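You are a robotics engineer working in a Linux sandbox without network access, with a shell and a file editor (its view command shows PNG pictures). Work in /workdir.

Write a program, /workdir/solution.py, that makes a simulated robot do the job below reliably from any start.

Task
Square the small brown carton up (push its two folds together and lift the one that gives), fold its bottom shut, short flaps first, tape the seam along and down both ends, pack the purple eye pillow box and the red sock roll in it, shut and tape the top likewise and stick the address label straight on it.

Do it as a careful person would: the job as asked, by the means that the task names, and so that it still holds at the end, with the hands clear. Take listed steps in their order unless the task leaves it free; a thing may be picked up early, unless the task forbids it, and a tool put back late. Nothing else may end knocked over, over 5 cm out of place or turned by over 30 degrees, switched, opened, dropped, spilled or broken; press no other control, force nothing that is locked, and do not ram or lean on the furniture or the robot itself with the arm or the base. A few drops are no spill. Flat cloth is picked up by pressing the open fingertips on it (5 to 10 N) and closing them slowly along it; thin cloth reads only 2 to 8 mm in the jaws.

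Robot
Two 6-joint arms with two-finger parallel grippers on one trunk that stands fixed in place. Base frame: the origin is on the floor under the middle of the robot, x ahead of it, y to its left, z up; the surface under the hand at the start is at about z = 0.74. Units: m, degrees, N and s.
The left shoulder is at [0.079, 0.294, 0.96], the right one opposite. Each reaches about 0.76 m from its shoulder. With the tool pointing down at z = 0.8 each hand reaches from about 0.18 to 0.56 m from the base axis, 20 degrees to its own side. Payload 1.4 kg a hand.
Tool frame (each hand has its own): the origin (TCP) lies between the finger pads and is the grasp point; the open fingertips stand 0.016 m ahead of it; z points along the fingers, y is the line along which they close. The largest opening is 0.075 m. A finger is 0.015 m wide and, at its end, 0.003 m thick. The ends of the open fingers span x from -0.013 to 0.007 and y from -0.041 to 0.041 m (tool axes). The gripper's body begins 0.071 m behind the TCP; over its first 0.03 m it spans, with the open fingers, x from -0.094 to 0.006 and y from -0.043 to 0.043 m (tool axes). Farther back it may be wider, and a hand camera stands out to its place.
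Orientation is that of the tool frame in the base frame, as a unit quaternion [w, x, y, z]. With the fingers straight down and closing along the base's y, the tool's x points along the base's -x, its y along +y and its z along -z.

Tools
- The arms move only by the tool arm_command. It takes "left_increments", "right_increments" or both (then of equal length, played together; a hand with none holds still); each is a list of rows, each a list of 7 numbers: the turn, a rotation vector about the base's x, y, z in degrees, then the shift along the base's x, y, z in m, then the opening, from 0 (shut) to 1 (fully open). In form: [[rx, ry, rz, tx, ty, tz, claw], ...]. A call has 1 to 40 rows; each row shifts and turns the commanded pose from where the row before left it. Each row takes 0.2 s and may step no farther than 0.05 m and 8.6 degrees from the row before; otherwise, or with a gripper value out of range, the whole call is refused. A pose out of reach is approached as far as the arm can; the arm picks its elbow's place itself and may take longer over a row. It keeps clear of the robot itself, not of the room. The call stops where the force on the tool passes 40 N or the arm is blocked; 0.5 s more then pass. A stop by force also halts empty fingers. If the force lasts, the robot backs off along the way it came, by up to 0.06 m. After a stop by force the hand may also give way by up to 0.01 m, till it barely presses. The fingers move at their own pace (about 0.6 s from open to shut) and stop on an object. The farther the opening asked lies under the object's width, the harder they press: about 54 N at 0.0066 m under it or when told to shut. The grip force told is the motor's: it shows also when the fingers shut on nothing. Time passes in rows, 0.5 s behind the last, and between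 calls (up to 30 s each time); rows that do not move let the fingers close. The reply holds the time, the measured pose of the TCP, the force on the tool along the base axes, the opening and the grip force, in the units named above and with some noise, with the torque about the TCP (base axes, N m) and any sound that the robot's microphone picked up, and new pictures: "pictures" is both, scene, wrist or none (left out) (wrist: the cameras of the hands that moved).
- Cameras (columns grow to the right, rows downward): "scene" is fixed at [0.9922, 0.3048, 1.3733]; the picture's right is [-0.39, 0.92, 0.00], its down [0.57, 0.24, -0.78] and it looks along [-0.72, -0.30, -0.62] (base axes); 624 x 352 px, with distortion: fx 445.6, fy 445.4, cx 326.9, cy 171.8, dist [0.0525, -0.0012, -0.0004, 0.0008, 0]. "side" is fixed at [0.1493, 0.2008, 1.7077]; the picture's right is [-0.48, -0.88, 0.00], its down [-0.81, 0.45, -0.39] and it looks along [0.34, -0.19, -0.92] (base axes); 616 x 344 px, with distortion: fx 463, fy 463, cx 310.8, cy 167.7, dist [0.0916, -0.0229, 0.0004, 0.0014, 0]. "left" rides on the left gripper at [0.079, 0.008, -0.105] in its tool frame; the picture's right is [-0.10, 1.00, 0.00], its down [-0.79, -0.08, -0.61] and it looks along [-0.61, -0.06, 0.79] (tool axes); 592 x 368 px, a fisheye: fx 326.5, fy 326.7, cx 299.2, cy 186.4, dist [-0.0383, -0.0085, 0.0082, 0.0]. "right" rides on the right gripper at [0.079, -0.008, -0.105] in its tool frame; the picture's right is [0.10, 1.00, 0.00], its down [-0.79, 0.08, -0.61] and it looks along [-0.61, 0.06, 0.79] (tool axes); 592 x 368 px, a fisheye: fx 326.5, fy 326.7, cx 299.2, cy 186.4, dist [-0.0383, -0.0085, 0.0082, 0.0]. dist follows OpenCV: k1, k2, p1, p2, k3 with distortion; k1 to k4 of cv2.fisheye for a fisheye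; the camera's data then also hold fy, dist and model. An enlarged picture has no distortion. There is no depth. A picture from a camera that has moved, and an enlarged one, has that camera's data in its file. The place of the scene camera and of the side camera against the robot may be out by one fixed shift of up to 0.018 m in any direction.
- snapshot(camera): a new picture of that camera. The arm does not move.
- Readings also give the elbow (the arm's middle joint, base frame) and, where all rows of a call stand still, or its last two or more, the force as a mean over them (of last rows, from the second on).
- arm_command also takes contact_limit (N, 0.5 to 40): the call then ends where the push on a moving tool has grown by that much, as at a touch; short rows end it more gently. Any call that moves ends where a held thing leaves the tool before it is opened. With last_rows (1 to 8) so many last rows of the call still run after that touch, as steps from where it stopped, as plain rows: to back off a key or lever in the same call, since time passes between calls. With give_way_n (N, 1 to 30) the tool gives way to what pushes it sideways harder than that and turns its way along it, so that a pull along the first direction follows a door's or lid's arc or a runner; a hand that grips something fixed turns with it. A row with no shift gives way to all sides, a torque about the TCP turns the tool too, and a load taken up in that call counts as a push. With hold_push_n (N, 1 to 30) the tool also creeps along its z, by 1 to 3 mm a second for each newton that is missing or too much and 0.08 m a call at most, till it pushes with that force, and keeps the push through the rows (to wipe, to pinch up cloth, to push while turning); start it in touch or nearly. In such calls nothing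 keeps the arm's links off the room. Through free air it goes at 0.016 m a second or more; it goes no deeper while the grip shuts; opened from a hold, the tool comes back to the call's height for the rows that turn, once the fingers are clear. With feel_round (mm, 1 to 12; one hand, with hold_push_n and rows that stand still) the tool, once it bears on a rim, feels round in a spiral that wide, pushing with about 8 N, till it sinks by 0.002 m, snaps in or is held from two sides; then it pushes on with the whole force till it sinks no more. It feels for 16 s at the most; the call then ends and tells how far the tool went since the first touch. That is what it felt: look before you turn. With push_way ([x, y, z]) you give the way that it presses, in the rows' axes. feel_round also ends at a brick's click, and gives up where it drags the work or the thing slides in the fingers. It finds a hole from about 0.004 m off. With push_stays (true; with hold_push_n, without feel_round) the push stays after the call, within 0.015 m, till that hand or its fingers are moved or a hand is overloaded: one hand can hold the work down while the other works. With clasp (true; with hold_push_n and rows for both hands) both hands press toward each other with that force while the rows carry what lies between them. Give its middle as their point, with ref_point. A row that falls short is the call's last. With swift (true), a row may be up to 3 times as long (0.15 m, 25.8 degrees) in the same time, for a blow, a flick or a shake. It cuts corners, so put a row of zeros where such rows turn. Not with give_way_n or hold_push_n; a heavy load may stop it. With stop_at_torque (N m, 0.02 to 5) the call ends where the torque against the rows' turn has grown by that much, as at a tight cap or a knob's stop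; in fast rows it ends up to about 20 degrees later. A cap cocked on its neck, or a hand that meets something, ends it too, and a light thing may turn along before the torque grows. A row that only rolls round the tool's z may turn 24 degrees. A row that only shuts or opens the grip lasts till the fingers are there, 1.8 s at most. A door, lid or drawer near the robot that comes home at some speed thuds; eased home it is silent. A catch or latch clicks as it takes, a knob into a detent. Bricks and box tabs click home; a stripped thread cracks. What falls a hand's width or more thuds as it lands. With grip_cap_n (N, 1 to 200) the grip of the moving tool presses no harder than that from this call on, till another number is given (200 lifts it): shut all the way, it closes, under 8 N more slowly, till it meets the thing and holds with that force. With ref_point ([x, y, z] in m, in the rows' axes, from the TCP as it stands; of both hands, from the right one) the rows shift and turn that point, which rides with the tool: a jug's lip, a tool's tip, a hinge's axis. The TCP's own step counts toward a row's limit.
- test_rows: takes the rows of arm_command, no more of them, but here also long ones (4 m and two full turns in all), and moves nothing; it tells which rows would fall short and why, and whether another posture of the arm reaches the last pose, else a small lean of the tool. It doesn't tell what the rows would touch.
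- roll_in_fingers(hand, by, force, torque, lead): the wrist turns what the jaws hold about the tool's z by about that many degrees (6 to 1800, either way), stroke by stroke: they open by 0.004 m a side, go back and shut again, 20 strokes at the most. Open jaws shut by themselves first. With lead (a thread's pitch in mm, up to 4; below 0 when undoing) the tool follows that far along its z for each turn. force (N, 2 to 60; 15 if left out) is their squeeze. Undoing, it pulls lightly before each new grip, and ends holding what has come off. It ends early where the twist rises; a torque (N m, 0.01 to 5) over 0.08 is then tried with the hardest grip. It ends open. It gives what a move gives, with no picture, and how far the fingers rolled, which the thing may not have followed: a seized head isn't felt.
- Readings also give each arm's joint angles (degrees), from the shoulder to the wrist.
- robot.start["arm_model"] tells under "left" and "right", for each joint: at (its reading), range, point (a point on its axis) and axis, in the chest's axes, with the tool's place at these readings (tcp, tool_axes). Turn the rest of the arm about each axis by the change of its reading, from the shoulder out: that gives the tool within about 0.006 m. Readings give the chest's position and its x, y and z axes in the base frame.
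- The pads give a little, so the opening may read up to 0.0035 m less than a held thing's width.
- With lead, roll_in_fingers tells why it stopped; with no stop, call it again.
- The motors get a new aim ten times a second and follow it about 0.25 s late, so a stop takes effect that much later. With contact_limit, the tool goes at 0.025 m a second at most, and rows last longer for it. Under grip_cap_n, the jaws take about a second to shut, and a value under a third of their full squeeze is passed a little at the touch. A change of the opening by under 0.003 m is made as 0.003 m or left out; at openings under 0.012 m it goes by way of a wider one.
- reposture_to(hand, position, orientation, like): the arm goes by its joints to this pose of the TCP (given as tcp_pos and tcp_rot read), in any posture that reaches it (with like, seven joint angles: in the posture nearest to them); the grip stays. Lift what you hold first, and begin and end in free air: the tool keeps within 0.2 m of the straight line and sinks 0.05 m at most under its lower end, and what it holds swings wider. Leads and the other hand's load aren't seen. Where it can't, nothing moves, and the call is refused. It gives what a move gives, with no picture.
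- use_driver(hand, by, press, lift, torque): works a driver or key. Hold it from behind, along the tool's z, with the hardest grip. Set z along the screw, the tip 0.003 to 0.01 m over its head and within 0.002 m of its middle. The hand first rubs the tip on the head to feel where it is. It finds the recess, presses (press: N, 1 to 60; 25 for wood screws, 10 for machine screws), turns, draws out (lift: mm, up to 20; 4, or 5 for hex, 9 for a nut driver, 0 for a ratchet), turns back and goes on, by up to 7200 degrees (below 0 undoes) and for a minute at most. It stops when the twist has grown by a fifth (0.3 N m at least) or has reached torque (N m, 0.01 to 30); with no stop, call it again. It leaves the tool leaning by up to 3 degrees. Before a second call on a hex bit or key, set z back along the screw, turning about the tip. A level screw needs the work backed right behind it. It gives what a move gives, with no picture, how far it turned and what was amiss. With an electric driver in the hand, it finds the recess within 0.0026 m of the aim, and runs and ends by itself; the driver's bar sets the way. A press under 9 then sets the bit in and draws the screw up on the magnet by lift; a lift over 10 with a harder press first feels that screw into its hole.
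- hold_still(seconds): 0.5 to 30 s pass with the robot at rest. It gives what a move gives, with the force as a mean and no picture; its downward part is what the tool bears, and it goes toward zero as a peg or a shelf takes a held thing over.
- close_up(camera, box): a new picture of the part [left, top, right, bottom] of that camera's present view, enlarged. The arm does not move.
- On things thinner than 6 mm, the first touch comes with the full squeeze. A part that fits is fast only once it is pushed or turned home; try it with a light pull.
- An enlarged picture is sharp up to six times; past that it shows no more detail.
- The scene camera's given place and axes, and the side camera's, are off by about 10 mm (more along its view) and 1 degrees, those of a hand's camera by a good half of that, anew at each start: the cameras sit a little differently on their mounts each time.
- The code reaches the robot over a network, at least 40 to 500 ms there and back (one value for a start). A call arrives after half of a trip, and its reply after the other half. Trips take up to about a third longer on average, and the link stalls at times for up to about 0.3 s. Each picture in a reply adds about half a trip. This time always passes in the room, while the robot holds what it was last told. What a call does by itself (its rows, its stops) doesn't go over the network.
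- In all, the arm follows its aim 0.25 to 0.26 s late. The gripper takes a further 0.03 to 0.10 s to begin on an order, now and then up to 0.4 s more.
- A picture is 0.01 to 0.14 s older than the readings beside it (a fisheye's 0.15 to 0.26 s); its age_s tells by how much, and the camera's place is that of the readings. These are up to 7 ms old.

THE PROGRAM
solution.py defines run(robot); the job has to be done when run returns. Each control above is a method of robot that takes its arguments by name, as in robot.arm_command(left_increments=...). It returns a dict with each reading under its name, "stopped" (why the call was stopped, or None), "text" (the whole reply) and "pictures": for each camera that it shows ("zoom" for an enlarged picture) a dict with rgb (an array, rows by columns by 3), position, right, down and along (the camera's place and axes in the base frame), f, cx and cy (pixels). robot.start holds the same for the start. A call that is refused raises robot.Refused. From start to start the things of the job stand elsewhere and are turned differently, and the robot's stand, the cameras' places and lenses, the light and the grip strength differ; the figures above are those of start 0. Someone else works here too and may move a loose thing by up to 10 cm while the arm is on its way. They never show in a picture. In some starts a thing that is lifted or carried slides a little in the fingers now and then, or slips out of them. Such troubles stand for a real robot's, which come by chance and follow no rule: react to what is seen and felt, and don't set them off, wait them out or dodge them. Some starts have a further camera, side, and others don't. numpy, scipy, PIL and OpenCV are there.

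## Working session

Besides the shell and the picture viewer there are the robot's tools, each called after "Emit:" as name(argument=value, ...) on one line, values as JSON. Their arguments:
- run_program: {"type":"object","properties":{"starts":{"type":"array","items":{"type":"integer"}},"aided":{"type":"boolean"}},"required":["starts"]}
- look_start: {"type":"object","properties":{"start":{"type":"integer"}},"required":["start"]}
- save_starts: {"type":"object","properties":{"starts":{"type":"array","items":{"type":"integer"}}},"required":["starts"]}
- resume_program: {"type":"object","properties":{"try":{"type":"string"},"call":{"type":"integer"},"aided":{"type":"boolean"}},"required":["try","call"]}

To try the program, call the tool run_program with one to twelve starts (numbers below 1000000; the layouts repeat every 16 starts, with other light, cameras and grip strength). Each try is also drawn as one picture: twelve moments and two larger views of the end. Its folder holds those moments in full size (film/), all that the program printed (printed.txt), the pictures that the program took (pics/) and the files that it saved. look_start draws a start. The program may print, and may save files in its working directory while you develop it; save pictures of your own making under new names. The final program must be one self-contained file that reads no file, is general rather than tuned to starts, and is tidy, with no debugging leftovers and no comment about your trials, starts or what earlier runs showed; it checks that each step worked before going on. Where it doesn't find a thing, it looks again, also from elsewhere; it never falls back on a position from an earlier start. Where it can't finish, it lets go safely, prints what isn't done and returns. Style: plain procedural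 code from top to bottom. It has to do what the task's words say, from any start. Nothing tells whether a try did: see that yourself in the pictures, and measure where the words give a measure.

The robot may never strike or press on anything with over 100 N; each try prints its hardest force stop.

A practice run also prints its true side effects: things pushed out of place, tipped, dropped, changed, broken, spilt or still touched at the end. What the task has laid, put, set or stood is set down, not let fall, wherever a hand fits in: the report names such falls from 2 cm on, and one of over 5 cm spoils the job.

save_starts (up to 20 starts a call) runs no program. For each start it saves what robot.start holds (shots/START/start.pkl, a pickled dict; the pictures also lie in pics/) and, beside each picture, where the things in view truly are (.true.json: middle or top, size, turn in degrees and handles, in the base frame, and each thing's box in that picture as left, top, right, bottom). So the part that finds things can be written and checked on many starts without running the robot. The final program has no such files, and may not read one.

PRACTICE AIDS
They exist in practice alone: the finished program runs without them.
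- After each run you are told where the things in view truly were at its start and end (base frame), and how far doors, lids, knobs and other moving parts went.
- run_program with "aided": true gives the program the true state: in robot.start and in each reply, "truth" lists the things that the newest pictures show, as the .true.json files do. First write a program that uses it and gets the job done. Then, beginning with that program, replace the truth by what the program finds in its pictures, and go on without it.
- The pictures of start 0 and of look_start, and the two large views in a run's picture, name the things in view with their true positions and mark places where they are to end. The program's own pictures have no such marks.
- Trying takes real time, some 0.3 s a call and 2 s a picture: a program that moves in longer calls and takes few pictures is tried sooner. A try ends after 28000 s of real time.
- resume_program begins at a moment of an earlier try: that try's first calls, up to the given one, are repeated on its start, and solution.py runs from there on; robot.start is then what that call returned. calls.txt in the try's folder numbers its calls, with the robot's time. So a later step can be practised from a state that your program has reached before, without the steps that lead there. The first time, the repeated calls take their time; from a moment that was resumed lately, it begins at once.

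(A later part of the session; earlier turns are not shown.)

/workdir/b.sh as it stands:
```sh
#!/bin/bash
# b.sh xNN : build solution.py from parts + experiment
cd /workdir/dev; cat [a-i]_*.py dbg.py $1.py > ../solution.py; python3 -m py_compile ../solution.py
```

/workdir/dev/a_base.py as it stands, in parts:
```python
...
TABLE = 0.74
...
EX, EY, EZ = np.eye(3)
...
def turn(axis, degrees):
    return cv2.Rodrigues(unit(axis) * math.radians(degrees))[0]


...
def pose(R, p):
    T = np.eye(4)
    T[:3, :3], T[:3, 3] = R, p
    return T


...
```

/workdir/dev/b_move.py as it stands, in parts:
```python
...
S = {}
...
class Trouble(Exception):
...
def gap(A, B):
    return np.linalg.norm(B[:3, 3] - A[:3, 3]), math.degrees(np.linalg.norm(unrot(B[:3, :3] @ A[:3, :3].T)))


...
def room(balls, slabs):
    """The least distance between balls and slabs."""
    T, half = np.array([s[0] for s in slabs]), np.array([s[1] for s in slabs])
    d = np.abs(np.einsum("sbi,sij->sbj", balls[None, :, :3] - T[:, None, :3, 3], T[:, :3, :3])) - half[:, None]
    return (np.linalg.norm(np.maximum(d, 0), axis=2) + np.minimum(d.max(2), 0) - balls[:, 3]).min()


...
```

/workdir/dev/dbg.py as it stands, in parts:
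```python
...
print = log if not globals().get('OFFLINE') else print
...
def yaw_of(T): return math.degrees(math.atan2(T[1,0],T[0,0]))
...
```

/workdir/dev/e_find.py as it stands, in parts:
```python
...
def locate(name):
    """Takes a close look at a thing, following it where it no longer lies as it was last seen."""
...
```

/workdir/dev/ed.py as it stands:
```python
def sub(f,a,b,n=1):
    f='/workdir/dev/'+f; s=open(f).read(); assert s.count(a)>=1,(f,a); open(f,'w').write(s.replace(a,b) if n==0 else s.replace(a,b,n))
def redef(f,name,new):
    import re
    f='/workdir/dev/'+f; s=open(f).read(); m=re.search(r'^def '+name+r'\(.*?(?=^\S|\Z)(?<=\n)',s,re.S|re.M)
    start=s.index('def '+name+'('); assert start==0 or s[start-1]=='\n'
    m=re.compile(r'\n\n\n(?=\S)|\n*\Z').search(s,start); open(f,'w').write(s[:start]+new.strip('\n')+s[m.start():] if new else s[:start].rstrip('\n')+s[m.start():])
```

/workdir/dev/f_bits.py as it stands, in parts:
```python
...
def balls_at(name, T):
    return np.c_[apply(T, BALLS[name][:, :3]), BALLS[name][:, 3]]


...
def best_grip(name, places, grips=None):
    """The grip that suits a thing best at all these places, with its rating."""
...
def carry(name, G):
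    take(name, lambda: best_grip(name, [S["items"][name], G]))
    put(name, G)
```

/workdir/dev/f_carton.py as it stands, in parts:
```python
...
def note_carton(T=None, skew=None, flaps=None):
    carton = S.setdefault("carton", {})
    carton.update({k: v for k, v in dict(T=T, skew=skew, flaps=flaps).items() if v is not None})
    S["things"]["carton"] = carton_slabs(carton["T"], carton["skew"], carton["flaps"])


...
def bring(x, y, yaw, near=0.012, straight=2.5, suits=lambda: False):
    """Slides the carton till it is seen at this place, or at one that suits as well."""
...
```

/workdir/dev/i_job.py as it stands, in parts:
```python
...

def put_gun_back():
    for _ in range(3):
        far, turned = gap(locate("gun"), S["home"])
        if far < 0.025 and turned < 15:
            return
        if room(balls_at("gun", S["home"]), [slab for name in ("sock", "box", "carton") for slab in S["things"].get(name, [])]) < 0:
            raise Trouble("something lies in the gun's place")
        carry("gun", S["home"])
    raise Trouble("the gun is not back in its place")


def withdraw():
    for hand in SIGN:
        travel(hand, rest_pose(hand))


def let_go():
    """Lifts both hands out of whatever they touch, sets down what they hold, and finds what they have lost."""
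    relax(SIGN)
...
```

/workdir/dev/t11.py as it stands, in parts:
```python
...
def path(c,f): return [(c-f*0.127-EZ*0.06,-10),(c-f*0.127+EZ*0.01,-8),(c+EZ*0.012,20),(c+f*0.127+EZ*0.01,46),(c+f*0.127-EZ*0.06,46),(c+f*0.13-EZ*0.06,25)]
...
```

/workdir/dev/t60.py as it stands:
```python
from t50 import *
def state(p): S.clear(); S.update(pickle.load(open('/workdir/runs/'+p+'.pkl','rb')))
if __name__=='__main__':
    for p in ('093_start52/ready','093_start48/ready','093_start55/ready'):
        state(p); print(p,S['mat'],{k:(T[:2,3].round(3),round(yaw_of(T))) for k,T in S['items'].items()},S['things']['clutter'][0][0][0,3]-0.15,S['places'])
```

```bash
cd /workdir; cut -c1-210 runs/109_start73/log.txt; cat dev/h_label.py
```

```text
9 see t 382 mid [ 0.427 -0.114  0.867] hd 40.3 sk 87.6 sh 0.78 [42 90 45 90] | off [ 5 -1  0] 0.4 sk 88 [40 88 45 89]
tape 0.38 -50 52 [0.66 0.97 1.04 0.44]
gun [ 0.433 -0.468] 48 0.65/0.99 off [1 1 0] 0.3 tilt 0
   shift 6 gun [ 1. -4.] 0.91/0.40 [-1. -1.  0.]
   shift 7 gun [ 3. -4.] 0.94/0.32 [-1. -1.  0.]
took gun 1.03 0.0218 [ 3.   0.  -2.5]
  slid gun [ 0.   0.  -0.5] 0.0218
[ 0.124 -0.056 52.    -4.     0.   ] roller [129.  -2. -56.] g 52 F [ 3.  1. -0.] C [ 5. -0. -0.] [90. 90. 90. 90.] slip [ 3. -5.  1.]
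  ! 81 488.9 heard: snap
heard ['rip', 'rip', 'rip', 'rip', 'rip', 'rip', 'rip', 'rip', 'rip', 'rip', 'rip', 'rip', 'rip', 'rip', 'rip', 'rip', 'rip', 'snap'] (0.124, np.float64(-0.056), 40)
10 see t 528 mid [ 0.422 -0.112  0.867] hd 39.1 sk 90.0 sh 0.48 [90 90 90 90] | off [-2 -1  0] 1.2 sk 88 [90 90 90 90]
11 see t 532 mid [ 0.423 -0.113  0.867] hd 39.8 sk 90.0 sh 0.60 [90 90 90 90] | off [ 0 -3  0] 0.6 sk 88 [90 90 90 90]
  tape seen ['1.00/1.00', '1.00/1.00', '1.00/1.00', '1.00/1.00', '1.00/1.00', '1.00/1.00'] 0.09488296 0.6029274
== tape1 t 539 real 180 call 324
  slide left 0.44
  slide right 0.67
12 see t 576 mid [ 0.428 -0.028  0.867] hd 3.3 sk 90.0 sh 0.62 [90 90 90 90] | off [1 1 0] 1.3 sk 88 [90 90 90 90]
roll 0.36 [ 0.4933 -0.0239  0.8185]
13 see t 613 mid [ 0.495 -0.026  0.818] hd 4.0 sk 90.0 sh 0.65 [90 90 90 90] | off [3 1 0] 0.1 sk 88 [90 90 90 90]
stand up 0.97 left (15, -1, 0.035, 18) [0.425  0.01   0.7925]
14 see t 642 mid [0.421 0.014 0.792] hd 44.1 sk 90.0 sh 0.57 [0 0 0 0] | off [ 1 -2  0] 1.7 sk 88 [0 1 1 0]
== turned t 642 real 105 call 374
15 see t 646 mid [0.423 0.012 0.792] hd 41.2 sk 90.0 sh 0.54 [0 0 0 0] | off [ 3 -5  0] 1.3 sk 88 [0 1 1 0]
box [0.366 0.391] -76 0.74/1.00 off [3 1 0] -0.2 tilt 0
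   shift 8 box [2. 1.] 0.75/1.00 [3. 1. 0.]
   shift 9 box [1. 0.] 0.78/1.00 [3. 1. 0.]
   shift 10 box [ 1. -0.] 0.82/0.86 [3. 1. 1.]
took box 0.25 0.0512 [ 0.8 -0.   0. ]
   shift 11 box [2. 0.] 0.90/0.91 [3. 1. 0.]
  slid box [0.8 0.  0. ] 0.0512
  inside box 1925
== box t 698 real 62 call 407
16 see t 705 mid [0.424 0.013 0.792] hd 43.3 sk 90.0 sh 0.63 [0 0 0 0] | off [ 2 -2  0] 1.1 sk 88 [0 1 1 0]
sock [ 0.338 -0.324] -15 0.56/1.00 off [ 0 -4  0] -3.7 tilt 0
   shift 12 sock [0. 0.] 0.58/1.00 [-1.  4.  0.]
   shift 13 sock [-1.  0.] 0.61/1.00 [-1.  4.  0.]
   shift 14 sock [-1. -0.] 0.66/0.98 [-2.  2.  2.]
took sock 0.25 0.0528 [-0.8 -0.   0. ]
   shift 15 sock [-2.  1.] 0.66/0.97 [ 0. -1.  0.]
  slid sock [-1.5  0.   0. ] 0.0518
  inside sock 2473
== sock t 750 real 53 call 438
17 see t 757 mid [0.423 0.013 0.792] hd 42.3 sk 90.0 sh 0.70 [0 3 3 3] | off [ 1 -3  0] 0.1 sk 88 [0 1 1 0]
  rated 1.17
18 see t 806 mid [0.421 0.013 0.792] hd 42.2 sk 90.0 sh 0.57 [ 0 87  3 75] | off [-2 -1  0] 0.0 sk 88 [ 0 87  1 73]
  rated 0.7
  rated hold 0.64
19 see t 880 mid [0.426 0.011 0.792] hd 42.0 sk 90.0 sh 0.72 [51 90 51 90] | off [ 3 -3  0] 0.2 sk 88 [53 89 49 89]
== shut2 t 880 real 151 call 526
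20 see t 883 mid [0.428 0.008 0.792] hd 41.3 sk 90.0 sh 0.67 [51 90 51 90] | off [ 5 -6  0] 0.9 sk 88 [53 89 49 89]
  slide left 0.2
  slide right 0.71
21 see t 920 mid [ 0.419 -0.134  0.792] hd 36.0 sk 90.0 sh 0.71 [51 90 51 90] | off [ 1 -1  0] 0.5 sk 88 [53 89 49 89]
tape 0.65 -50 52 [0.65 1.01 1.03 0.71]
gun [ 0.43  -0.463] 48 0.64/0.99 off [0 0 0] -0.1 tilt 0
   shift 16 gun [ 2. -3.] 0.93/0.40 [-0.  0.  0.]
   shift 17 gun [ 3. -2.] 0.96/0.31 [-0.  0.  0.]
took gun 1.03 0.0218 [ 2.5 -0.  -3. ]
  slid gun [0. 0. 0.] 0.0218
[ 0.124 -0.046 52.    -4.     0.   ] roller [125.  -2. -45.] g 52 F [ 6.  1. -1.] C [ 5. -0. -0.] [90. 90. 90. 90.] slip [ 4. -6.  1.]
  ! 410 1026.8 heard: snap
heard ['rip', 'rip', 'rip', 'rip', 'rip', 'rip', 'rip', 'rip', 'rip', 'rip', 'rip', 'rip', 'rip', 'rip', 'rip', 'rip', 'rip', 'snap'] (0.124, np.float64(-0.046), 40)
22 see t 1064 mid [ 0.419 -0.133  0.792] hd 36.5 sk 90.0 sh 0.68 [90 90 90 90] | off [ 1 -1  0] 0.0 sk 88 [90 90 90 90]
  tape seen ['1.00/1.00', '1.00/1.00', '1.00/1.00', '1.00/1.00', '1.00/1.00', '0.98/1.00'] 0.10485738 0.6020982
== tape2 t 1067 real 348 call 647
23 see t 1072 mid [ 0.419 -0.135  0.792] hd 35.7 sk 90.0 sh 0.63 [90 90 90 90] | off [ 1 -3  0] 0.7 sk 88 [90 90 90 90]
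label [0.498 0.438] 0 0.52/0.97 off [-2  3  0] 0.3 tilt 0
take label 0.53 -1
   shift 18 label [-3. -4.] 0.75/0.85 [ 2. -3.  0.]
   shift 19 label [-3. -5.] 0.75/0.80 [ 2. -3.  0.]
  label off 0.53/1.00
label 0.63 [ 0.3901 -0.1562  0.845 ]
24 see t 1142 mid [ 0.421 -0.135  0.792] hd 36.6 sk 90.0 sh 0.72 [90 90 90 90] | off [ 3 -3  0] 0.1 sk 88 [90 90 90 90]
label seen [ 0. -6.  0.] True 0.95/1.00
label (array([-3., -5.,  1.]), -0.9, 0, [0.845, 0.847]) [[-153.0, 133.0, 163.0], [-30.0, -86.0, 155.0]] C [ 1.  6. -0.]
== label t 1142 real 130 call 698
gun [ 0.428 -0.462] 48 0.65/0.99 off [-1 -1  0] 0.9 tilt 0
RETRY t 1146 call 700 something lies in the gun's place ['put_gun_back']
== trouble1 700
gun [ 0.429 -0.462] 48 0.64/0.99 off [ 0 -1  0] 1.7 tilt 0
RETRY t 1155 call 704 something lies in the gun's place ['put_gun_back']
== trouble2 704
gun [ 0.428 -0.462] 48 0.64/0.99 off [-1 -1  0] 1.3 tilt 0
RETRY t 1160 call 708 something lies in the gun's place ['put_gun_back']
== trouble3 708
CRASH KeyError('stop') [('attempt', 'tell_trouble(trouble)  # dev'), ('tell_trouble', "if globals().get('STOP') and S['nt']>=STOP: raise KeyError('stop')")]


# ---------------------------------------------------------------- the label
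# The label's frame has x from its free end to its far end and z up.

def label_grip(L, pitch, roll, along, up):
    return L @ at_tip(aim(turn(EY, pitch) @ EX, roll * EY), (along, 0, up), vec(0, 0, 0.016))


def take_label():
    """Pinches the label's free end and peels it off the feeder; returns to which side the hand's camera is."""
    for _ in range(4):
        L = locate("label")
        S["claw"]["left"] = 0.5
        grips = [(roll, pitch, label_grip(L, pitch, roll, -0.043, 0)) for roll in (-1, 1) for pitch in (35, 45)]
        rating, roll, T = max(((min(ease("left", [T, backed(T, 0.04)], ("label", "arm")), 0.6) - pitch / 200 - roll / 10, roll, T)
                               for roll, pitch, T in grips), key=lambda o: o[0])
        print("take label", round(rating, 2), roll)  # dev
        if rating < -0.4:
            raise Trouble("the left hand cannot reach the label")
        travel("left", backed(T, 0.04), 0.5, exact=True)
        if not unmoved("label"):
            continue
        move({"left": T}, step=0.008)
        if not unmoved("label"):
            move({"left": backed(T, 0.04)})
            continue
        settle({"left": T})
        move({}, {"left": 0.2}, wait=1, grip_cap_n=200)
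        move({"left": shifted(T, 0.012 * EZ)}, {"left": 0.0}, step=0.005, wait=4)
        move({"left": [shifted(T, up * EZ - back * L[:3, 0]) for back, up in ((0.01, 0.016), (0.02, 0.026), (0.03, 0.05), (0.04, 0.1))]}, step=0.005)
        if shows([look("left")], [("dark", block((-0.02, 0.05), (-0.03, 0.03), (0,)))], L, -0.3):
            print("  label off", S["why"])  # dev
            S["load"]["left"] = np.array([(x, 0.01 * roll * k, z, 0.025) for k, z in enumerate((0.03, 0.065, 0.1)) for x in (-0.02, 0.02)])
            return roll
        print("  label still on", S["why"])  # dev
    raise Trouble("the label does not come off its feeder")


def lay_label(roll):
    """Lays the held label on a long flap, far end first, and presses it on with the other hand; returns its place."""
    F, best = seam(), (-0.5, None, None, None)
    S["claw"].update(left=0.0, right=0.0)
    load, S["load"]["left"] = S["load"]["left"], None
    for side, pitch in itertools.product((1, -1), (24, 30, 36)):
        D = F @ pose(turn(EZ, 180), (0, side * 0.036, 0))
        way = [label_grip(D, pitch, roll, 0.057 - 0.098 * math.cos(a), 0.098 * math.sin(a)) for a in np.radians((pitch + 14, 28, 20, 13, 7))]
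        way = [shifted(way[0], 0.03 * EZ)] + way
        left = arm_balls("left", joints("left", way[-1])[0])
        for lean, toward, spin in itertools.product((15, 30), range(-150, 1, 30), range(0, 360, 45)):
            R = D[:3, :3] @ turn(EZ, toward) @ turn(EY, lean) @ turn(EZ, spin) @ aim(-EZ, EX)
            poses = [at_tip(R, apply(D, (x, 0, 0))) for x in (0.045, 0)]
            rating = min(ease("left", way[::5], ("carton", "arm")), ease("right", poses, ("carton", "arm")))
            if rating > best[0]:
                rating = min(rating, apart(left, arm_balls("right", joints("right", poses[1])[0])) / 0.02, 0.8) - pitch / 200 - lean / 300
                best = max(best, (rating, D, way, R), key=lambda b: b[0])
    rating, D, way, R = best
    print("label", round(rating, 2), D is not None and D[:3, 3])  # dev
    if D is None:
        raise Trouble("the hands cannot lay the label on")

    def press(x, force, rise=0.0):
        push("right", -force * EZ)
        move({"right": at_tip(R, apply(D, (x, 0, rise)), vec(0, 0, 0.016))}, step=0.012)

    def dab(x):
        for force, rise in ((0, 0.008), (0, 0), (7, 0)):
            press(x, force, rise)

    S["load"]["left"] = load
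    travel("left", way[0], exact=True)
    S["load"]["left"] = None
    for T in way[1:]:
        mend(["left"], 0.8)
        move({"left": T}, step=0.008)
    travel("right", at_tip(R, apply(D, (0.04, 0, 0.03))), 0.0, exact=True)
    dab(0.04)
    press(0.04, 0, 0.008)
    dab(0.005)
    move({"left": shifted(way[-1], 0.004 * EZ)}, {"left": 0.15}, wait=2)
    move({"left": shifted(way[-1], 0.006 * EZ - 0.04 * D[:3, 0])}, step=0.005)
    travel("left", rest_pose("left"))
    press(0.005, 0, 0.008)
    for x in (-0.025, -0.047):
        dab(x)
        press(x, 0, 0.008)
    press(x, 0, 0.04)
    return D


def stick_label():
    """Sticks the label on beside the seam, and sees that it lies there, straight."""
    see_carton()
    travel("right", rest_pose("right"))
    D = lay_label(take_label())
    before = S["carton"]["T"]
    see_carton()
    D = S["carton"]["T"] @ inv(before) @ D
    paper = [("paper", block((-0.057, 0.057), (-0.038, 0.038), (0,)))]
    _, x = climb(lambda x: likeness(S["views"], paper, D @ pose(turn(EZ, x[2]), (x[0], x[1], 0)))[0], np.zeros(3), (0.008, 0.008, 6), 4)
    print("label seen", (x * (1000, 1000, 1)).round(1), shows(S["views"], paper, D @ pose(turn(EZ, x[2]), (x[0], x[1], 0))), S["why"]); lab("label", inv(gauge()) @ D)  # dev
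    if not shows(S["views"], paper, D @ pose(turn(EZ, x[2]), (x[0], x[1], 0)), 0.5):
        raise Trouble("the label is not on the carton")
    if abs(x[2]) > 8:
        print(f"Not done as asked: the label is on, but {abs(x[2]):.0f} degrees askew.")
```

```bash
cd /workdir; cat dev/f_bits.py; cat dev/h_pack.py
```

```text
# ---------------------------------------------------------------- taking things and putting them down

ROLLER = vec(0.141, -0.0495, 0)
BAR = np.array([(x, 0, 0, 0.03) for x in (-0.042, -0.014, 0.014, 0.042)])
BALLS = dict(box=BAR, sock=BAR, gun=np.array(
    [(0.0355 + 0.03 * math.cos(a), 0.009 + 0.03 * math.sin(a), 0, 0.033) for a in np.arange(6) * math.pi / 3]
    + [(0.1, -0.025, 0, 0.03), (0.141, -0.0495, 0.012, 0.016), (0.141, -0.0495, -0.012, 0.016)]
    + [(x, -0.0165, 0, 0.02) for x in np.arange(-0.14, -0.02, 0.025)]))
HANDLE = [("red", block((-0.153, -0.029), (-0.0275, -0.0075), (-0.014, 0.014)))]
JAWS = dict(box=(1.0, 0.051, 12), sock=(1.0, 0.047, 12), gun=(0.8, 0.022, 200))


def ease(hand, poses, skip=("carton", "table", "arm")):
    """How comfortably an arm follows these poses: below 0 it cannot, 1 is ample."""
    found = [joints(hand, T) for T in poses]
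    margin = min(m for _, m in found)
    jump = max([np.abs(a[0] - b[0]).max() for a, b in zip(found, found[1:])], default=0)
    if margin < 4 or jump > 70:
        return min(margin - 4, 70 - jump) / 20 - 1
    return min((margin - 4) / 20, (min(clearance(hand, q, skip) for q, _ in found) - 0.005) / 0.02, 1) + margin / 1000


def balls_at(name, T):
    return np.c_[apply(T, BALLS[name][:, :3]), BALLS[name][:, 3]]


def gun_grip(side, lean, along=-0.045):
    """The tool's pose in the gun's frame, with the camera towards the roller (side 1) or away from it."""
    return pose(aim(turn(EY, -lean) @ -EZ, side * EX), (along, -0.0165, -0.007))


def bar_grip(end, tilt, offset=0.0):
    """The tool's pose in the frame of the box or the sock roll."""
    return pose(turn(EZ, 90 - 90 * end), (0, 0, 0)) @ at_tip(turn(EY, tilt) @ aim(-EZ, EX), (offset, 0, -0.002), vec(0, 0, 0.016))


def best_grip(name, places, grips=None):
    """The grip that suits a thing best at all these places, with its rating."""
    hand = HANDS[name]
    if grips is None and name == "gun":
        grips = [gun_grip(-1, lean, -0.055) for lean in (20, 5, 35)]
    elif grips is None:
        grips = [bar_grip(end, tilt) for tilt in (0, 15, -15, 30, -30) for end in (1, -1)]
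    claw, S["claw"][hand] = S["claw"][hand], JAWS[name][0]
    rated = [(min(ease(hand, [G @ K, backed(G @ K, 0.07)], ("table", "arm", name)) for G in places) - n / 100, K) for n, K in enumerate(grips)]
    S["claw"][hand] = claw
    return max(rated, key=lambda r: r[0])


def hold(name, K):
    """Notes that a hand holds a thing with this grip."""
    hand = HANDS[name]
    S["things"].pop(name, None)
    S["held"][hand], S["load"][hand] = (name, K), balls_at(name, inv(K))
    S["weight"][hand] = apply(inv(K), (0.025, 0, -0.005)), 4.5 * EZ * (name == "gun")


def unload(hand):
    S["held"][hand], S["load"][hand], S["weight"][hand] = None, None, (TIP, np.zeros(3))


def holds(name):
    return 0.6 < S["reply"][HANDS[name] + "_grip_width"] / JAWS[name][1] < 1.35


def shift_seen(name, view, G):
    """How far from G, along its own axes, a picture from close by shows a thing; far off where it does not show."""
    parts = SHAPES[name] if name != "gun" else SHAPES["gun"][2:] + HANDLE
    x = climb(lambda x: likeness([view], parts, G @ pose(np.eye(3), (*x, 0)))[0], np.zeros(2), (0.012, 0.008), 5)[1]
    seen = shows([view], parts, G @ pose(np.eye(3), (*x, 0)), 0.2)
    tell_shift(name, view, G, x)  # dev
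    return vec(*x, 0) if seen else np.ones(3)


def unmoved(name):
    return np.linalg.norm(shift_seen(name, look(HANDS[name]), S["items"][name])) < 0.014


def shift_held(name, K):
    """How far from its place for this grip the hand's camera sees the box or the sock roll, or the hub of the gun."""
    view = look(HANDS[name])
    G = view["T"] @ inv(K)
    if name != "gun":
        return shift_seen(name, view, G) * EX
    if K[0, 0] < 0:
        return np.zeros(3)
    return climb(lambda d: likeness([view], SHAPES["gun"][2:], G @ pose(np.eye(3), d))[0], np.zeros(3), (0.004, 0.002, 0.004), 4)[1] * (1, 0, 1)


def check_grip(name, most):
    """Sees whether the held thing has slid between the jaws, and notes and returns the grip as it is now."""
    K = S["held"][HANDS[name]][1]
    slid = shift_held(name, K) - S["first shift"]
    print("  slid", name, (slid * 1000).round(1), S["reply"][HANDS[name] + "_grip_width"])  # dev
    if holds(name) and np.linalg.norm(slid) < 0.06:
        hold(name, shifted(K, -slid))
    if not holds(name) or np.linalg.norm(slid) > most:
        raise Trouble(f"the {name} has slipped in the fingers")
    return shifted(K, -slid)


def take(name, choose):
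    """Picks a thing up from the table with the grip that choose() gives after its rating; returns that choice."""
    hand, (claw, _, force) = HANDS[name], JAWS[name]
    for _ in range(5):
        G = locate(name)
        choice = choose()
        rating, K = choice[:2]
        if rating < -0.3:
            raise Trouble(f"the {name} cannot be gripped where it lies")
        travel(hand, backed(G @ K, 0.07), claw, exact=True)
        if not unmoved(name):
            continue
        move({hand: G @ K}, step=0.012)
        if unmoved(name):
            settle({hand: G @ K})
            move({}, {hand: 0.0}, wait=6, grip_cap_n=force)
            S["first shift"] = shift_held(name, K)
            print(f"took {name} {rating:.2f}", S["reply"][hand + "_grip_width"], (S["first shift"] * 1000).round(1))  # dev
            if holds(name) and np.linalg.norm(S["first shift"]) < 0.014:
                hold(name, K)
                move({hand: shifted(G @ K, 0.06 * EZ)}, step=0.012)
                return choice
            move({}, {hand: claw}, wait=3, grip_cap_n=200)
        move({hand: backed(G @ K, 0.07)})
    raise Trouble(f"the {name} does not stay in the hand")


def put(name, G):
    """Sets the held thing down on the table at G."""
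    hand = HANDS[name]
    T = G @ S["held"][hand][1]
    travel(hand, shifted(T, 0.05 * EZ), exact=True)
    if not holds(name):
        raise Trouble(f"the {name} is no longer in the hand")
    move({hand: shifted(T, 0.003 * EZ)}, step=0.01)
    unload(hand)
    move({hand: T}, wait=1)
    move({}, {hand: JAWS[name][0]}, wait=3, grip_cap_n=200)
    note_item(name, G)
    move({hand: backed(T, 0.07)})


def spot_rating(name, G, needed):
    """How well a thing lies at G: on the table, clear of the room that is needed, and easy to take again."""
    balls = balls_at(name, G)
    bearing = balls[:9]
    free = min(room(balls, needed + [s for other, thing in S["things"].items() if other not in (name, "carton") for s in thing]),
               bearing[:, 0].min() - (S["mat"][0] - 0.185), 0.61 - np.abs(bearing[:, 1] - S["mat"][1]).max())
    if free < 0:
        return free - 1
    if name == "gun":
        return min(free / 0.03, best_grip(name, [turn_about(G, -9), turn_about(G, 9)], [gun_grip(1, 15)])[0] + 0.15, 1)
    return min(free / 0.03, best_grip(name, [G], [bar_grip(end, tilt) for tilt in (15, -15) for end in (1, -1)])[0], 1)


def free_spot(name, needed):
    """The best place for a thing that is in the way, or for the gun to lie turned for the grip that tapes."""
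    A, best = S["items"][name], (0, None)
    yaws = range(48, 113, 8) if name == "gun" else heading(turn(EZ, 90) @ A[:3, :3]) + vec(0, 30, -30, 60, -60, 90)
    for x, y, yaw in itertools.product(np.arange(0.26, 0.64, 0.025), np.arange(0.22, 0.6, 0.025) * SIGN[HANDS[name]], yaws):
        G = pose(turn(EZ, yaw), (x, y, A[2, 3]))
        if name != "gun" and G[:3, 0] @ A[:3, 0] < 0:
            G = turn_about(G, 180)
        cost = 0.6 * gap(A, G)[0] + gap(A, G)[1] / 900
        rating = min(spot_rating(name, G, needed), 0.8) if 0.8 - cost > best[0] else 0
        if rating - cost > best[0]:
            best = max(best, (min(rating, best_grip(name, [A, G])[0] + 0.2) - cost, G), key=lambda b: b[0])
    print("  spot", name, round(best[0], 2), best[1] is not None and (best[1][:2, 3].round(3), round(yaw_of(best[1]))))  # dev
    if best[1] is None:
        raise Trouble(f"there is no free place for the {name}")
    return best[1]


def carry(name, G):
    take(name, lambda: best_grip(name, [S["items"][name], G]))
    put(name, G)


# ---------------------------------------------------------------- packing

SIZES = dict(box=vec(0.125, 0.052, 0.036), sock=vec(0.116, 0.052, 0.04))


def seam():
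    """The frame of the upper seam: x along it towards the robot's left, z up, origin in its middle."""
    T = S["carton"]["T"]
    along = unit(T[:3, 0] * (1, 1, 0)) * np.sign(T[1, 0])
    return pose(np.column_stack([along, np.cross(EZ, along), EZ]), middle() + EZ * (HEIGHT + BOARD) / 2)


def skin(parts):
    """Points on the edges of convex parts."""
    t = np.linspace(0, 1, 6)[:, None, None]
    pairs = [np.array(list(itertools.combinations(p, 2))) for p in parts]
    return np.unique(np.vstack([(p[:, 0] * t + p[:, 1] * (1 - t)).reshape(-1, 3) for p in pairs]).round(3), axis=0)


def room_inside(points):
    """How far points, in the seam's frame, keep from the walls and the upright flaps."""
    inside = np.minimum(LENGTH / 2 - np.abs(points[:, 0]), WIDTH / 2 - np.abs(points[:, 1]))
    return np.maximum(inside, points[:, 2] - FLAP).min()


def way_out(name, K, B):
    """How easily a thing, held with grip K, comes up and out from B in the seam's frame; and the hand's poses on that way."""
    hand, F, size = HANDS[name], seam(), SIZES[name]
    points = np.vstack([apply(K, skin(gripper_parts(size[1] + 0.01))), skin([box_corners((np.eye(4), size / 2))])])
    rating, way = 1, [B]
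    for _ in range(8):
        steps = []
        for d in itertools.product((0, -1, 1), repeat=4):
            T = pose(rot(np.radians((3 * d[0], 3 * d[1], 0))) @ way[-1][:3, :3], way[-1][:3, 3] + (0.007 * d[2], 0.005 * d[3], 0.024))
            fit = min(room_inside(apply(T, points)) / 0.012, (joints(hand, F @ T @ K)[1] - 4) / 10, 1.3)
            steps.append((fit - 0.02 * np.abs(d).sum(), T))
        fit, T = max(steps, key=lambda s: s[0])
        rating, way = min(rating, fit), way + [T]
    return rating, [F @ T @ K for T in way]


def plan_pack(name, held=None):
    """The rating of the best grip for packing a thing, or of the one it is held with; that grip; and the way out."""
    hand, A, F, size = HANDS[name], S["items"][name], seam(), SIZES[name]
    shell, options = skin(gripper_parts(size[1] + 0.01)), []
    grips = [bar_grip(end, tilt, offset) for end in (1, -1) for tilt in range(-30, 31, 5) for offset in np.arange(-0.04, 0.041, 0.008)]
    for K in grips if held is None else [held]:
        taking = min(joints(hand, shifted(A @ K, z * EZ))[1] for z in (0, 0.05)) if held is None else 90
        for yaw, lean in itertools.product((0, 180), (10, 15)) if taking > 4 else ():
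            rise = size[2] / 2 + size[1] / 2 * math.sin(math.radians(lean)) - HEIGHT + BOARD
            B = pose(turn(EX, SIGN[hand] * lean) @ turn(EZ, yaw), (-0.034, SIGN[hand] * 0.032, rise))
            rating = min(room_inside(apply(B @ K, shell)) / 0.012, (min(taking, joints(hand, F @ B @ K)[1]) - 4) / 10)
            options.append((rating - abs(apply(K, (0, 0, 0.016))[0]) * 4 - lean / 100, K, B))
    best = (-1, None, None)
    for rating, K, B in sorted(options, key=lambda o: -o[0])[:6]:
        if held is not None or ease(hand, [A @ K, shifted(A @ K, 0.05 * EZ)], ("table", "arm", name)) > 0:
            fit, way = way_out(name, K, B)
            best = max(best, (min(rating, fit), K, way), key=lambda b: b[0])
    return best


def lies_inside(name):
    """Whether a look from above shows the thing's colour within the carton's rim."""
    travel("right", rest_pose("right"))
    view = watch("left", middle(), 0.33, 75)
    rim = hull_mask(view["pic"], view["C"], [apply(seam(), block((-0.1, 0.1), (-0.07, 0.07), (0,)))])
    count = np.count_nonzero(rim & (colours(view)[SHAPES[name][0][0]] > 0.5))
    print("  inside", name, count); dump_views("p" + name, [view]); S["views"] = [view]  # dev
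    return count > 300


def pack(name):
    """Lays a thing lengthwise in the carton, to its hand's side and towards the far end."""
    hand = HANDS[name]
    if name in S["things"]:
        see_carton()
        bring(*S["places"]["packing"], near=0.03, straight=6)
        travel(OTHER[hand], rest_pose(OTHER[hand]))
        if plan_pack(name)[0] < 0.05:
            carry(name, free_spot(name, room_needed() + S["things"][name]))
        _, K, way = take(name, lambda: plan_pack(name))
        travel(hand, way[-1], exact=True)
        now = check_grip(name, 0.03)
        if gap(K, now)[0] > 0.004:
            rating, _, way = plan_pack(name, now)
            if rating < -0.3:
                raise Trouble(f"the {name} has slid too far in the fingers")
            travel(hand, way[-1], exact=True)
        for T in way[-2::-1]:
            mend([hand], 0.7)
            move({hand: T}, step=0.01)
            trace_pack(hand, T)  # dev
        unload(hand)
        move({}, {hand: (S["reply"][hand + "_grip_width"] + 0.008) / 0.075}, wait=3, grip_cap_n=200)
        move({hand: way[1:]}, step=0.012)
    if not lies_inside(name):
        search([name])
        raise Trouble(f"the {name} is not in the carton")
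```

```bash
cd /workdir/dev && cat > /tmp/e1.py <<'EOF'
from ed import *
redef('i_job.py', 'put_gun_back', '''def put_gun_back():
    """Lays the gun where it was found, sliding the carton out of the way where need be."""
    def free():
        others = [slab for name in ("sock", "box", "carton") for slab in S["things"].get(name, [])]
        return min(room(balls_at("gun", S["home"]), others) / 0.02, best_grip("gun", [S["home"]])[0] + 0.3)

    for _ in range(3):
        far, turned = gap(locate("gun"), S["home"])
        if far < 0.025 and turned < 15:
            return
        print("home free", round(free(), 2))  # dev
        if abs(S["carton"]["T"][2, 2]) > 0.5:
            bring(*S["places"]["packing"], near=0.04, straight=15, suits=lambda: free() > 0.4)
        if free() < 0:
            raise Trouble("something lies in the gun's place")
        carry("gun", S["home"])
    raise Trouble("the gun is not back in its place")
''')
EOF
PYTHONPATH=. python3 /tmp/e1.py; cat > /tmp/t.py <<'EOF'
import sys; sys.path.insert(0,'/workdir/dev')
from t60 import *
import glob,os
for d in sorted(glob.glob('/workdir/runs/09[38]_*')):
    if not os.path.exists(d+'/ready.pkl'): continue
    state(d[14:]+'/ready'); out=[]
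    S['things'].pop('sock'); S['things'].pop('box')
    for pl in ('top','packing'):
        x,y,yaw=S['places'][pl]; T=pose(turn(EZ,yaw+90),(x,y,TABLE+0.052)); note_carton(T,90,np.full(8,90.))
        out.append((round(room(balls_at('gun',S['home']),S['things']['carton']),3),round(best_grip('gun',[S['home']])[0],2)))
    print(d[-7:],S['home'][:2,3].round(2),round(yaw_of(S['home'])),[tuple(map(float,o)) for o in out])
EOF
cd ..; ./b.sh x50; python3 /tmp/t.py
```

```text
start48 [ 0.46 -0.45] 6 [(0.124, 1.06), (0.256, 1.06)]
start52 [ 0.46 -0.45] 7 [(0.125, 1.06), (0.255, 1.06)]
start54 [ 0.46 -0.39] 7 [(0.072, 1.06), (0.2, 1.06)]
start55 [ 0.59 -0.34] 6 [(0.083, 1.05), (0.185, 1.05)]
start65 [ 0.64 -0.45] 5 [(0.203, 1.03), (0.33, 1.03)]
start67 [ 0.49 -0.37] 4 [(0.064, 1.06), (0.19, 1.06)]
start69 [ 0.64 -0.42] 8 [(0.166, 1.04), (0.276, 1.04)]
start71 [ 0.59 -0.34] 5 [(0.077, 1.05), (0.186, 1.05)]
start72 [ 0.43 -0.43] 6 [(0.089, 1.05), (0.233, 1.05)]
start73 [ 0.48 -0.31] 26 [(-0.004, 1.02), (0.117, 1.06)]
start74 [ 0.53 -0.41] 4 [(0.12, 1.06), (0.241, 1.06)]
start75 [ 0.62 -0.41] -6 [(0.129, 1.05), (0.271, 1.05)]
start76 [ 0.5 -0.3] 0 [(0.014, -0.83), (0.125, 1.06)]
start77 [ 0.56 -0.46] 7 [(0.167, 1.05), (0.288, 1.05)]
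start78 [ 0.54 -0.31] 17 [(0.033, 1.02), (0.143, 1.06)]
start79 [ 0.45 -0.44] 12 [(0.098, 1.06), (0.241, 1.06)]
```

```bash
cd /workdir; ./b.sh x50; echo "STOP=4" >> solution.py; cat s.sh
```

```text
#!/bin/bash
# s.sh NNN : one-line summaries + troubles of that run
cd /workdir; for d in runs/$1_start*; do echo "## ${d#runs/} L$((${d##*start} % 16)) $(grep '^== [a-z0-9]* t ' $d/log.txt | tail -1 | cut -d' ' -f2-4)"; grep -E "RETRY|Not done|CRASH|  ! " $d/log.txt | grep -v "heard: snap$" | cut -c1-${W:-150} | head -${N:-8}; done
```

Emit:
run_program(starts=[81,83,85,87,88,89,90,91,92,93,94,95], aided=true)

```text
start 81: the program ran to its end; ended at 643 s after 387 calls; force stops 0; side effects: none; picture: runs/110_start81/film.png
truly, at the start (base frame, m): purple eye pillow box middle [0.428, 0.217, 0.758], turned 174.0 degrees; small brown carton inside top [0.434, 0.002, 0.818], turned -100.0 degrees; red sock roll middle [0.425, -0.303, 0.76], turned -84.0 degrees; address label middle [0.576, 0.331, 0.815], turned -94.0 degrees; small brown carton back bottom flap middle [0.364, -0.138, 0.751], turned to 0.0 degrees (shut 90.0, open 0.0); small brown carton right bottom flap middle [0.362, -0.173, 0.744], turned to -0.0 degrees (shut 90.0, open 0.0); small brown carton back wall middle [0.452, -0.154, 0.751], turned to 178.0 degrees (shut 90.0, open 0.0); small brown carton front bottom flap middle [0.391, 0.01, 0.742], turned to 0.0 degrees (shut 90.0, open 0.0); small brown carton left bottom flap middle [0.401, 0.043, 0.748], turned to 0.0 degrees (shut 90.0, open 0.0); small brown carton left wall middle [0.484, 0.028, 0.748], turned to 2.0 degrees (shut 90.0, open 0.0); small brown carton back top flap middle [0.539, -0.169, 0.751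], turned to 0.0 degrees (shut 90.0, open 0.0); small brown carton right top flap middle [0.529, -0.203, 0.744], turned to -0.0 degrees (shut 90.0, open 0.0); small brown carton front top flap middle [0.566, -0.022, 0.742], turned to 0.0 degrees (shut 90.0, open 0.0); small brown carton left top flap middle [0.568, 0.013, 0.748], turned to 0.0 degrees (shut 90.0, open 0.0); label feeder middle [0.602, 0.329, 0.777], turned -94.0 degrees
truly, at the end (base frame, m): small brown carton middle [0.442, -0.155, 0.865], turned -30.0 degrees; purple eye pillow box middle [0.373, 0.316, 0.758], turned -8.0 degrees; small brown carton inside top [0.481, -0.089, 0.911], turned -30.0 degrees; red sock roll middle [0.427, -0.317, 0.76], turned -84.0 degrees; address label middle [0.576, 0.331, 0.815], turned -94.0 degrees; small brown carton left bottom flap middle [0.419, -0.055, 0.913], turned to 89.4 degrees (shut 90.0, open 0.0); small brown carton front bottom flap middle [0.457, -0.129, 0.939], turned to 53.2 degrees (shut 90.0, open 0.0); small brown carton back bottom flap middle [0.514, -0.044, 0.949], turned to 33.7 degrees (shut 90.0, open 0.0); small brown carton left wall middle [0.387, -0.035, 0.866], turned to 87.4 degrees (shut 90.0, open 0.0); small brown carton back wall middle [0.524, -0.025, 0.866], turned to 92.6 degrees (shut 90.0, open 0.0); small brown carton right bottom flap middle [0.548, -0.126, 0.914], turned to 88.3 degrees (shut 90.0, open 0.0); small brown carton left top flap middle [0.387, -0.034, 0.781], turned to 0.8 degrees (shut 90.0, open 0.0); small brown carton front top flap middle [0.446, -0.149, 0.777], turned to 10.6 degrees (shut 90.0, open 0.0); small brown carton right wall middle [0.581, -0.146, 0.866], turned to 87.4 degrees (shut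 90.0, open 0.0); small brown carton back top flap middle [0.524, -0.026, 0.778], turned to 1.9 degrees (shut 90.0, open 0.0); small brown carton right top flap middle [0.58, -0.145, 0.781], turned to 1.4 degrees (shut 90.0, open 0.0)
truly, parts that move: small brown carton back bottom flap turns from 90 (shut) to 0 (open) degrees: 0 at the start, -1.3 to 64.4 on the way, 33.7 at the end; small brown carton right bottom flap turns from 90 (shut) to 0 (open) degrees: -0 at the start, -0 to 150.9 on the way, 88.3 at the end; small brown carton back wall turns from 90 (shut) to 0 (open) degrees: 178 at the start, 45 to 178 on the way, 92.6 at the end; small brown carton front bottom flap turns from 90 (shut) to 0 (open) degrees: 0 at the start, 0 to 90.3 on the way, 53.2 at the end; small brown carton left bottom flap turns from 90 (shut) to 0 (open) degrees: 0 at the start, 0 to 153 on the way, 89.4 at the end; small brown carton left wall turns from 90 (shut) to 0 (open) degrees: 2 at the start, 2 to 135 on the way, 87.4 at the end; small brown carton back top flap turns from 90 (shut) to 0 (open) degrees: 0 at the start, -2.8 to 7.7 on the way, 1.9 at the end; small brown carton right top flap turns from 90 (shut) to 0 (open) degrees: -0 at the start, -0 to 2.7 on the way, 1.4 at the end

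start 83: the program ran to its end; ended at 603 s after 357 calls; force stops 0; side effects: none; picture: runs/110_start83/film.png
truly, at the start (base frame, m): small brown carton middle [0.428, 0.137, 0.742], turned -114.0 degrees; purple eye pillow box middle [0.367, 0.347, 0.758], turned -47.0 degrees; small brown carton inside top [0.387, 0.155, 0.818], turned -114.0 degrees; red sock roll middle [0.464, -0.202, 0.76], turned -94.0 degrees; address label middle [0.542, 0.448, 0.815], turned -113.0 degrees; small brown carton back bottom flap middle [0.285, 0.036, 0.751], turned to 0.0 degrees (shut 90.0, open 0.0); small brown carton back wall middle [0.367, 0.0, 0.751], turned to 178.0 degrees (shut 90.0, open 0.0); small brown carton back top flap middle [0.448, -0.036, 0.751], turned to 0.0 degrees (shut 90.0, open 0.0); small brown carton front bottom flap middle [0.346, 0.173, 0.742], turned to 0.0 degrees (shut 90.0, open 0.0); small brown carton left bottom flap middle [0.364, 0.203, 0.748], turned to 0.0 degrees (shut 90.0, open 0.0); small brown carton left wall middle [0.442, 0.169, 0.748], turned to 2.0 degrees (shut 90.0, open 0.0); small brown carton front top flap middle [0.509, 0.101, 0.742], turned to 0.0 degrees (shut 90.0, open 0.0); small brown carton left top flap middle [0.519, 0.134, 0.748], turned to 0.0 degrees (shut 90.0, open 0.0); label feeder middle [0.566, 0.438, 0.777], turned -113.0 degrees
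truly, at the end (base frame, m): small brown carton middle [0.322, -0.185, 0.866], turned -52.0 degrees; purple eye pillow box middle [0.345, 0.369, 0.758], turned -45.0 degrees; small brown carton inside top [0.382, -0.138, 0.911], turned -52.0 degrees; red sock roll middle [0.34, -0.32, 0.76], turned -95.0 degrees; address label middle [0.542, 0.448, 0.815], turned -113.0 degrees; small brown carton front bottom flap middle [0.346, -0.166, 0.939], turned to 53.3 degrees (shut 90.0, open 0.0); small brown carton left bottom flap middle [0.338, -0.083, 0.911], turned to 92.4 degrees (shut 90.0, open 0.0); small brown carton left wall middle [0.316, -0.052, 0.866], turned to 87.4 degrees (shut 90.0, open 0.0); small brown carton back bottom flap middle [0.426, -0.112, 0.945], turned to 42.7 degrees (shut 90.0, open 0.0); small brown carton right bottom flap middle [0.431, -0.197, 0.912], turned to 90.7 degrees (shut 90.0, open 0.0); small brown carton right wall middle [0.453, -0.228, 0.866], turned to 87.4 degrees (shut 90.0, open 0.0); small brown carton back wall middle [0.447, -0.095, 0.866], turned to 92.6 degrees (shut 90.0, open 0.0); small brown carton front top flap middle [0.327, -0.181, 0.777], turned to 8.6 degrees (shut 90.0, open 0.0); small brown carton left top flap middle [0.316, -0.053, 0.781], turned to 1.4 degrees (shut 90.0, open 0.0); small brown carton right top flap middle [0.454, -0.228, 0.781], turned to -0.1 degrees (shut 90.0, open 0.0); small brown carton back top flap middle [0.447, -0.095, 0.778], turned to -0.3 degrees (shut 90.0, open 0.0)
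truly, parts that move: small brown carton back bottom flap turns from 90 (shut) to 0 (open) degrees: 0 at the start, -2.8 to 81.1 on the way, 42.7 at the end; small brown carton back wall turns from 90 (shut) to 0 (open) degrees: 178 at the start, 45 to 178 on the way, 92.6 at the end; small brown carton back top flap turns from 90 (shut) to 0 (open) degrees: 0 at the start, -2.5 to 3.5 on the way, -0.3 at the end; small brown carton front bottom flap turns from 90 (shut) to 0 (open) degrees: 0 at the start, 0 to 90.4 on the way, 53.3 at the end; small brown carton left bottom flap turns from 90 (shut) to 0 (open) degrees: 0 at the start, 0 to 156.8 on the way, 92.4 at the end; small brown carton left wall turns from 90 (shut) to 0 (open) degrees: 2 at the start, 2 to 135 on the way, 87.4 at the end; small brown carton front top flap turns from 90 (shut) to 0 (open) degrees: 0 at the start, 0 to 18.7 on the way, 8.6 at the end; small brown carton left top flap turns from 90 (shut) to 0 (open) degrees: 0 at the start, 0 to 2.6 on the way, 1.4 at the end

start 85: the program ran to its end; ended at 641 s after 424 calls; force stops 1, the hardest at 40 N; side effects: none; picture: runs/110_start85/film.png
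truly, at the start (base frame, m): purple eye pillow box middle [0.43, 0.283, 0.758], turned -180.0 degrees; small brown carton inside top [0.442, 0.085, 0.818], turned -99.0 degrees; red sock roll middle [0.439, -0.249, 0.76], turned -108.0 degrees; address label middle [0.526, 0.343, 0.815], turned -80.0 degrees; small brown carton back bottom flap middle [0.375, -0.057, 0.751], turned to 0.0 degrees (shut 90.0, open 0.0); small brown carton left bottom flap middle [0.407, 0.126, 0.748], turned to 0.0 degrees (shut 90.0, open 0.0); small brown carton right bottom flap middle [0.374, -0.092, 0.744], turned to -0.0 degrees (shut 90.0, open 0.0); small brown carton front bottom flap middle [0.398, 0.091, 0.742], turned to 0.0 degrees (shut 90.0, open 0.0); small brown carton left wall middle [0.491, 0.112, 0.748], turned to 2.0 degrees (shut 90.0, open 0.0); small brown carton back wall middle [0.463, -0.07, 0.751], turned to 178.0 degrees (shut 90.0, open 0.0); small brown carton right wall middle [0.458, -0.105, 0.744], turned to 2.0 degrees (shut 90.0, open 0.0); label feeder middle [0.552, 0.348, 0.777], turned -80.0 degrees; small brown carton left top flap middle [0.575, 0.099, 0.748], turned to 0.0 degrees (shut 90.0, open 0.0); small brown carton back top flap middle [0.551, -0.084, 0.751], turned to 0.0 degrees (shut 90.0, open 0.0); small brown carton right top flap middle [0.542, -0.118, 0.744], turned to -0.0 degrees (shut 90.0, open 0.0); small brown carton front top flap middle [0.574, 0.064, 0.742], turned to 0.0 degrees (shut 90.0, open 0.0)
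truly, at the end (base frame, m): small brown carton middle [0.386, -0.204, 0.866], turned -47.0 degrees; purple eye pillow box middle [0.39, 0.32, 0.758], turned -3.0 degrees; small brown carton inside top [0.443, -0.152, 0.911], turned -47.0 degrees; red sock roll middle [0.432, -0.431, 0.76], turned -108.0 degrees; address label middle [0.526, 0.343, 0.815], turned -80.0 degrees; small brown carton front bottom flap middle [0.409, -0.184, 0.94], turned to 53.3 degrees (shut 90.0, open 0.0); small brown carton left bottom flap middle [0.393, -0.101, 0.913], turned to 89.5 degrees (shut 90.0, open 0.0); small brown carton back bottom flap middle [0.494, -0.111, 0.954], turned to 16.8 degrees (shut 90.0, open 0.0); small brown carton right bottom flap middle [0.495, -0.207, 0.914], turned to 88.2 degrees (shut 90.0, open 0.0); small brown carton left wall middle [0.369, -0.072, 0.866], turned to 88.0 degrees (shut 90.0, open 0.0); small brown carton back wall middle [0.503, -0.104, 0.866], turned to 92.0 degrees (shut 90.0, open 0.0); small brown carton right wall middle [0.521, -0.236, 0.866], turned to 88.0 degrees (shut 90.0, open 0.0); small brown carton front top flap middle [0.391, -0.2, 0.777], turned to 8.2 degrees (shut 90.0, open 0.0); small brown carton left top flap middle [0.369, -0.072, 0.781], turned to 1.3 degrees (shut 90.0, open 0.0); small brown carton right top flap middle [0.521, -0.236, 0.781], turned to 0.1 degrees (shut 90.0, open 0.0); small brown carton back top flap middle [0.503, -0.103, 0.778], turned to -1.2 degrees (shut 90.0, open 0.0)
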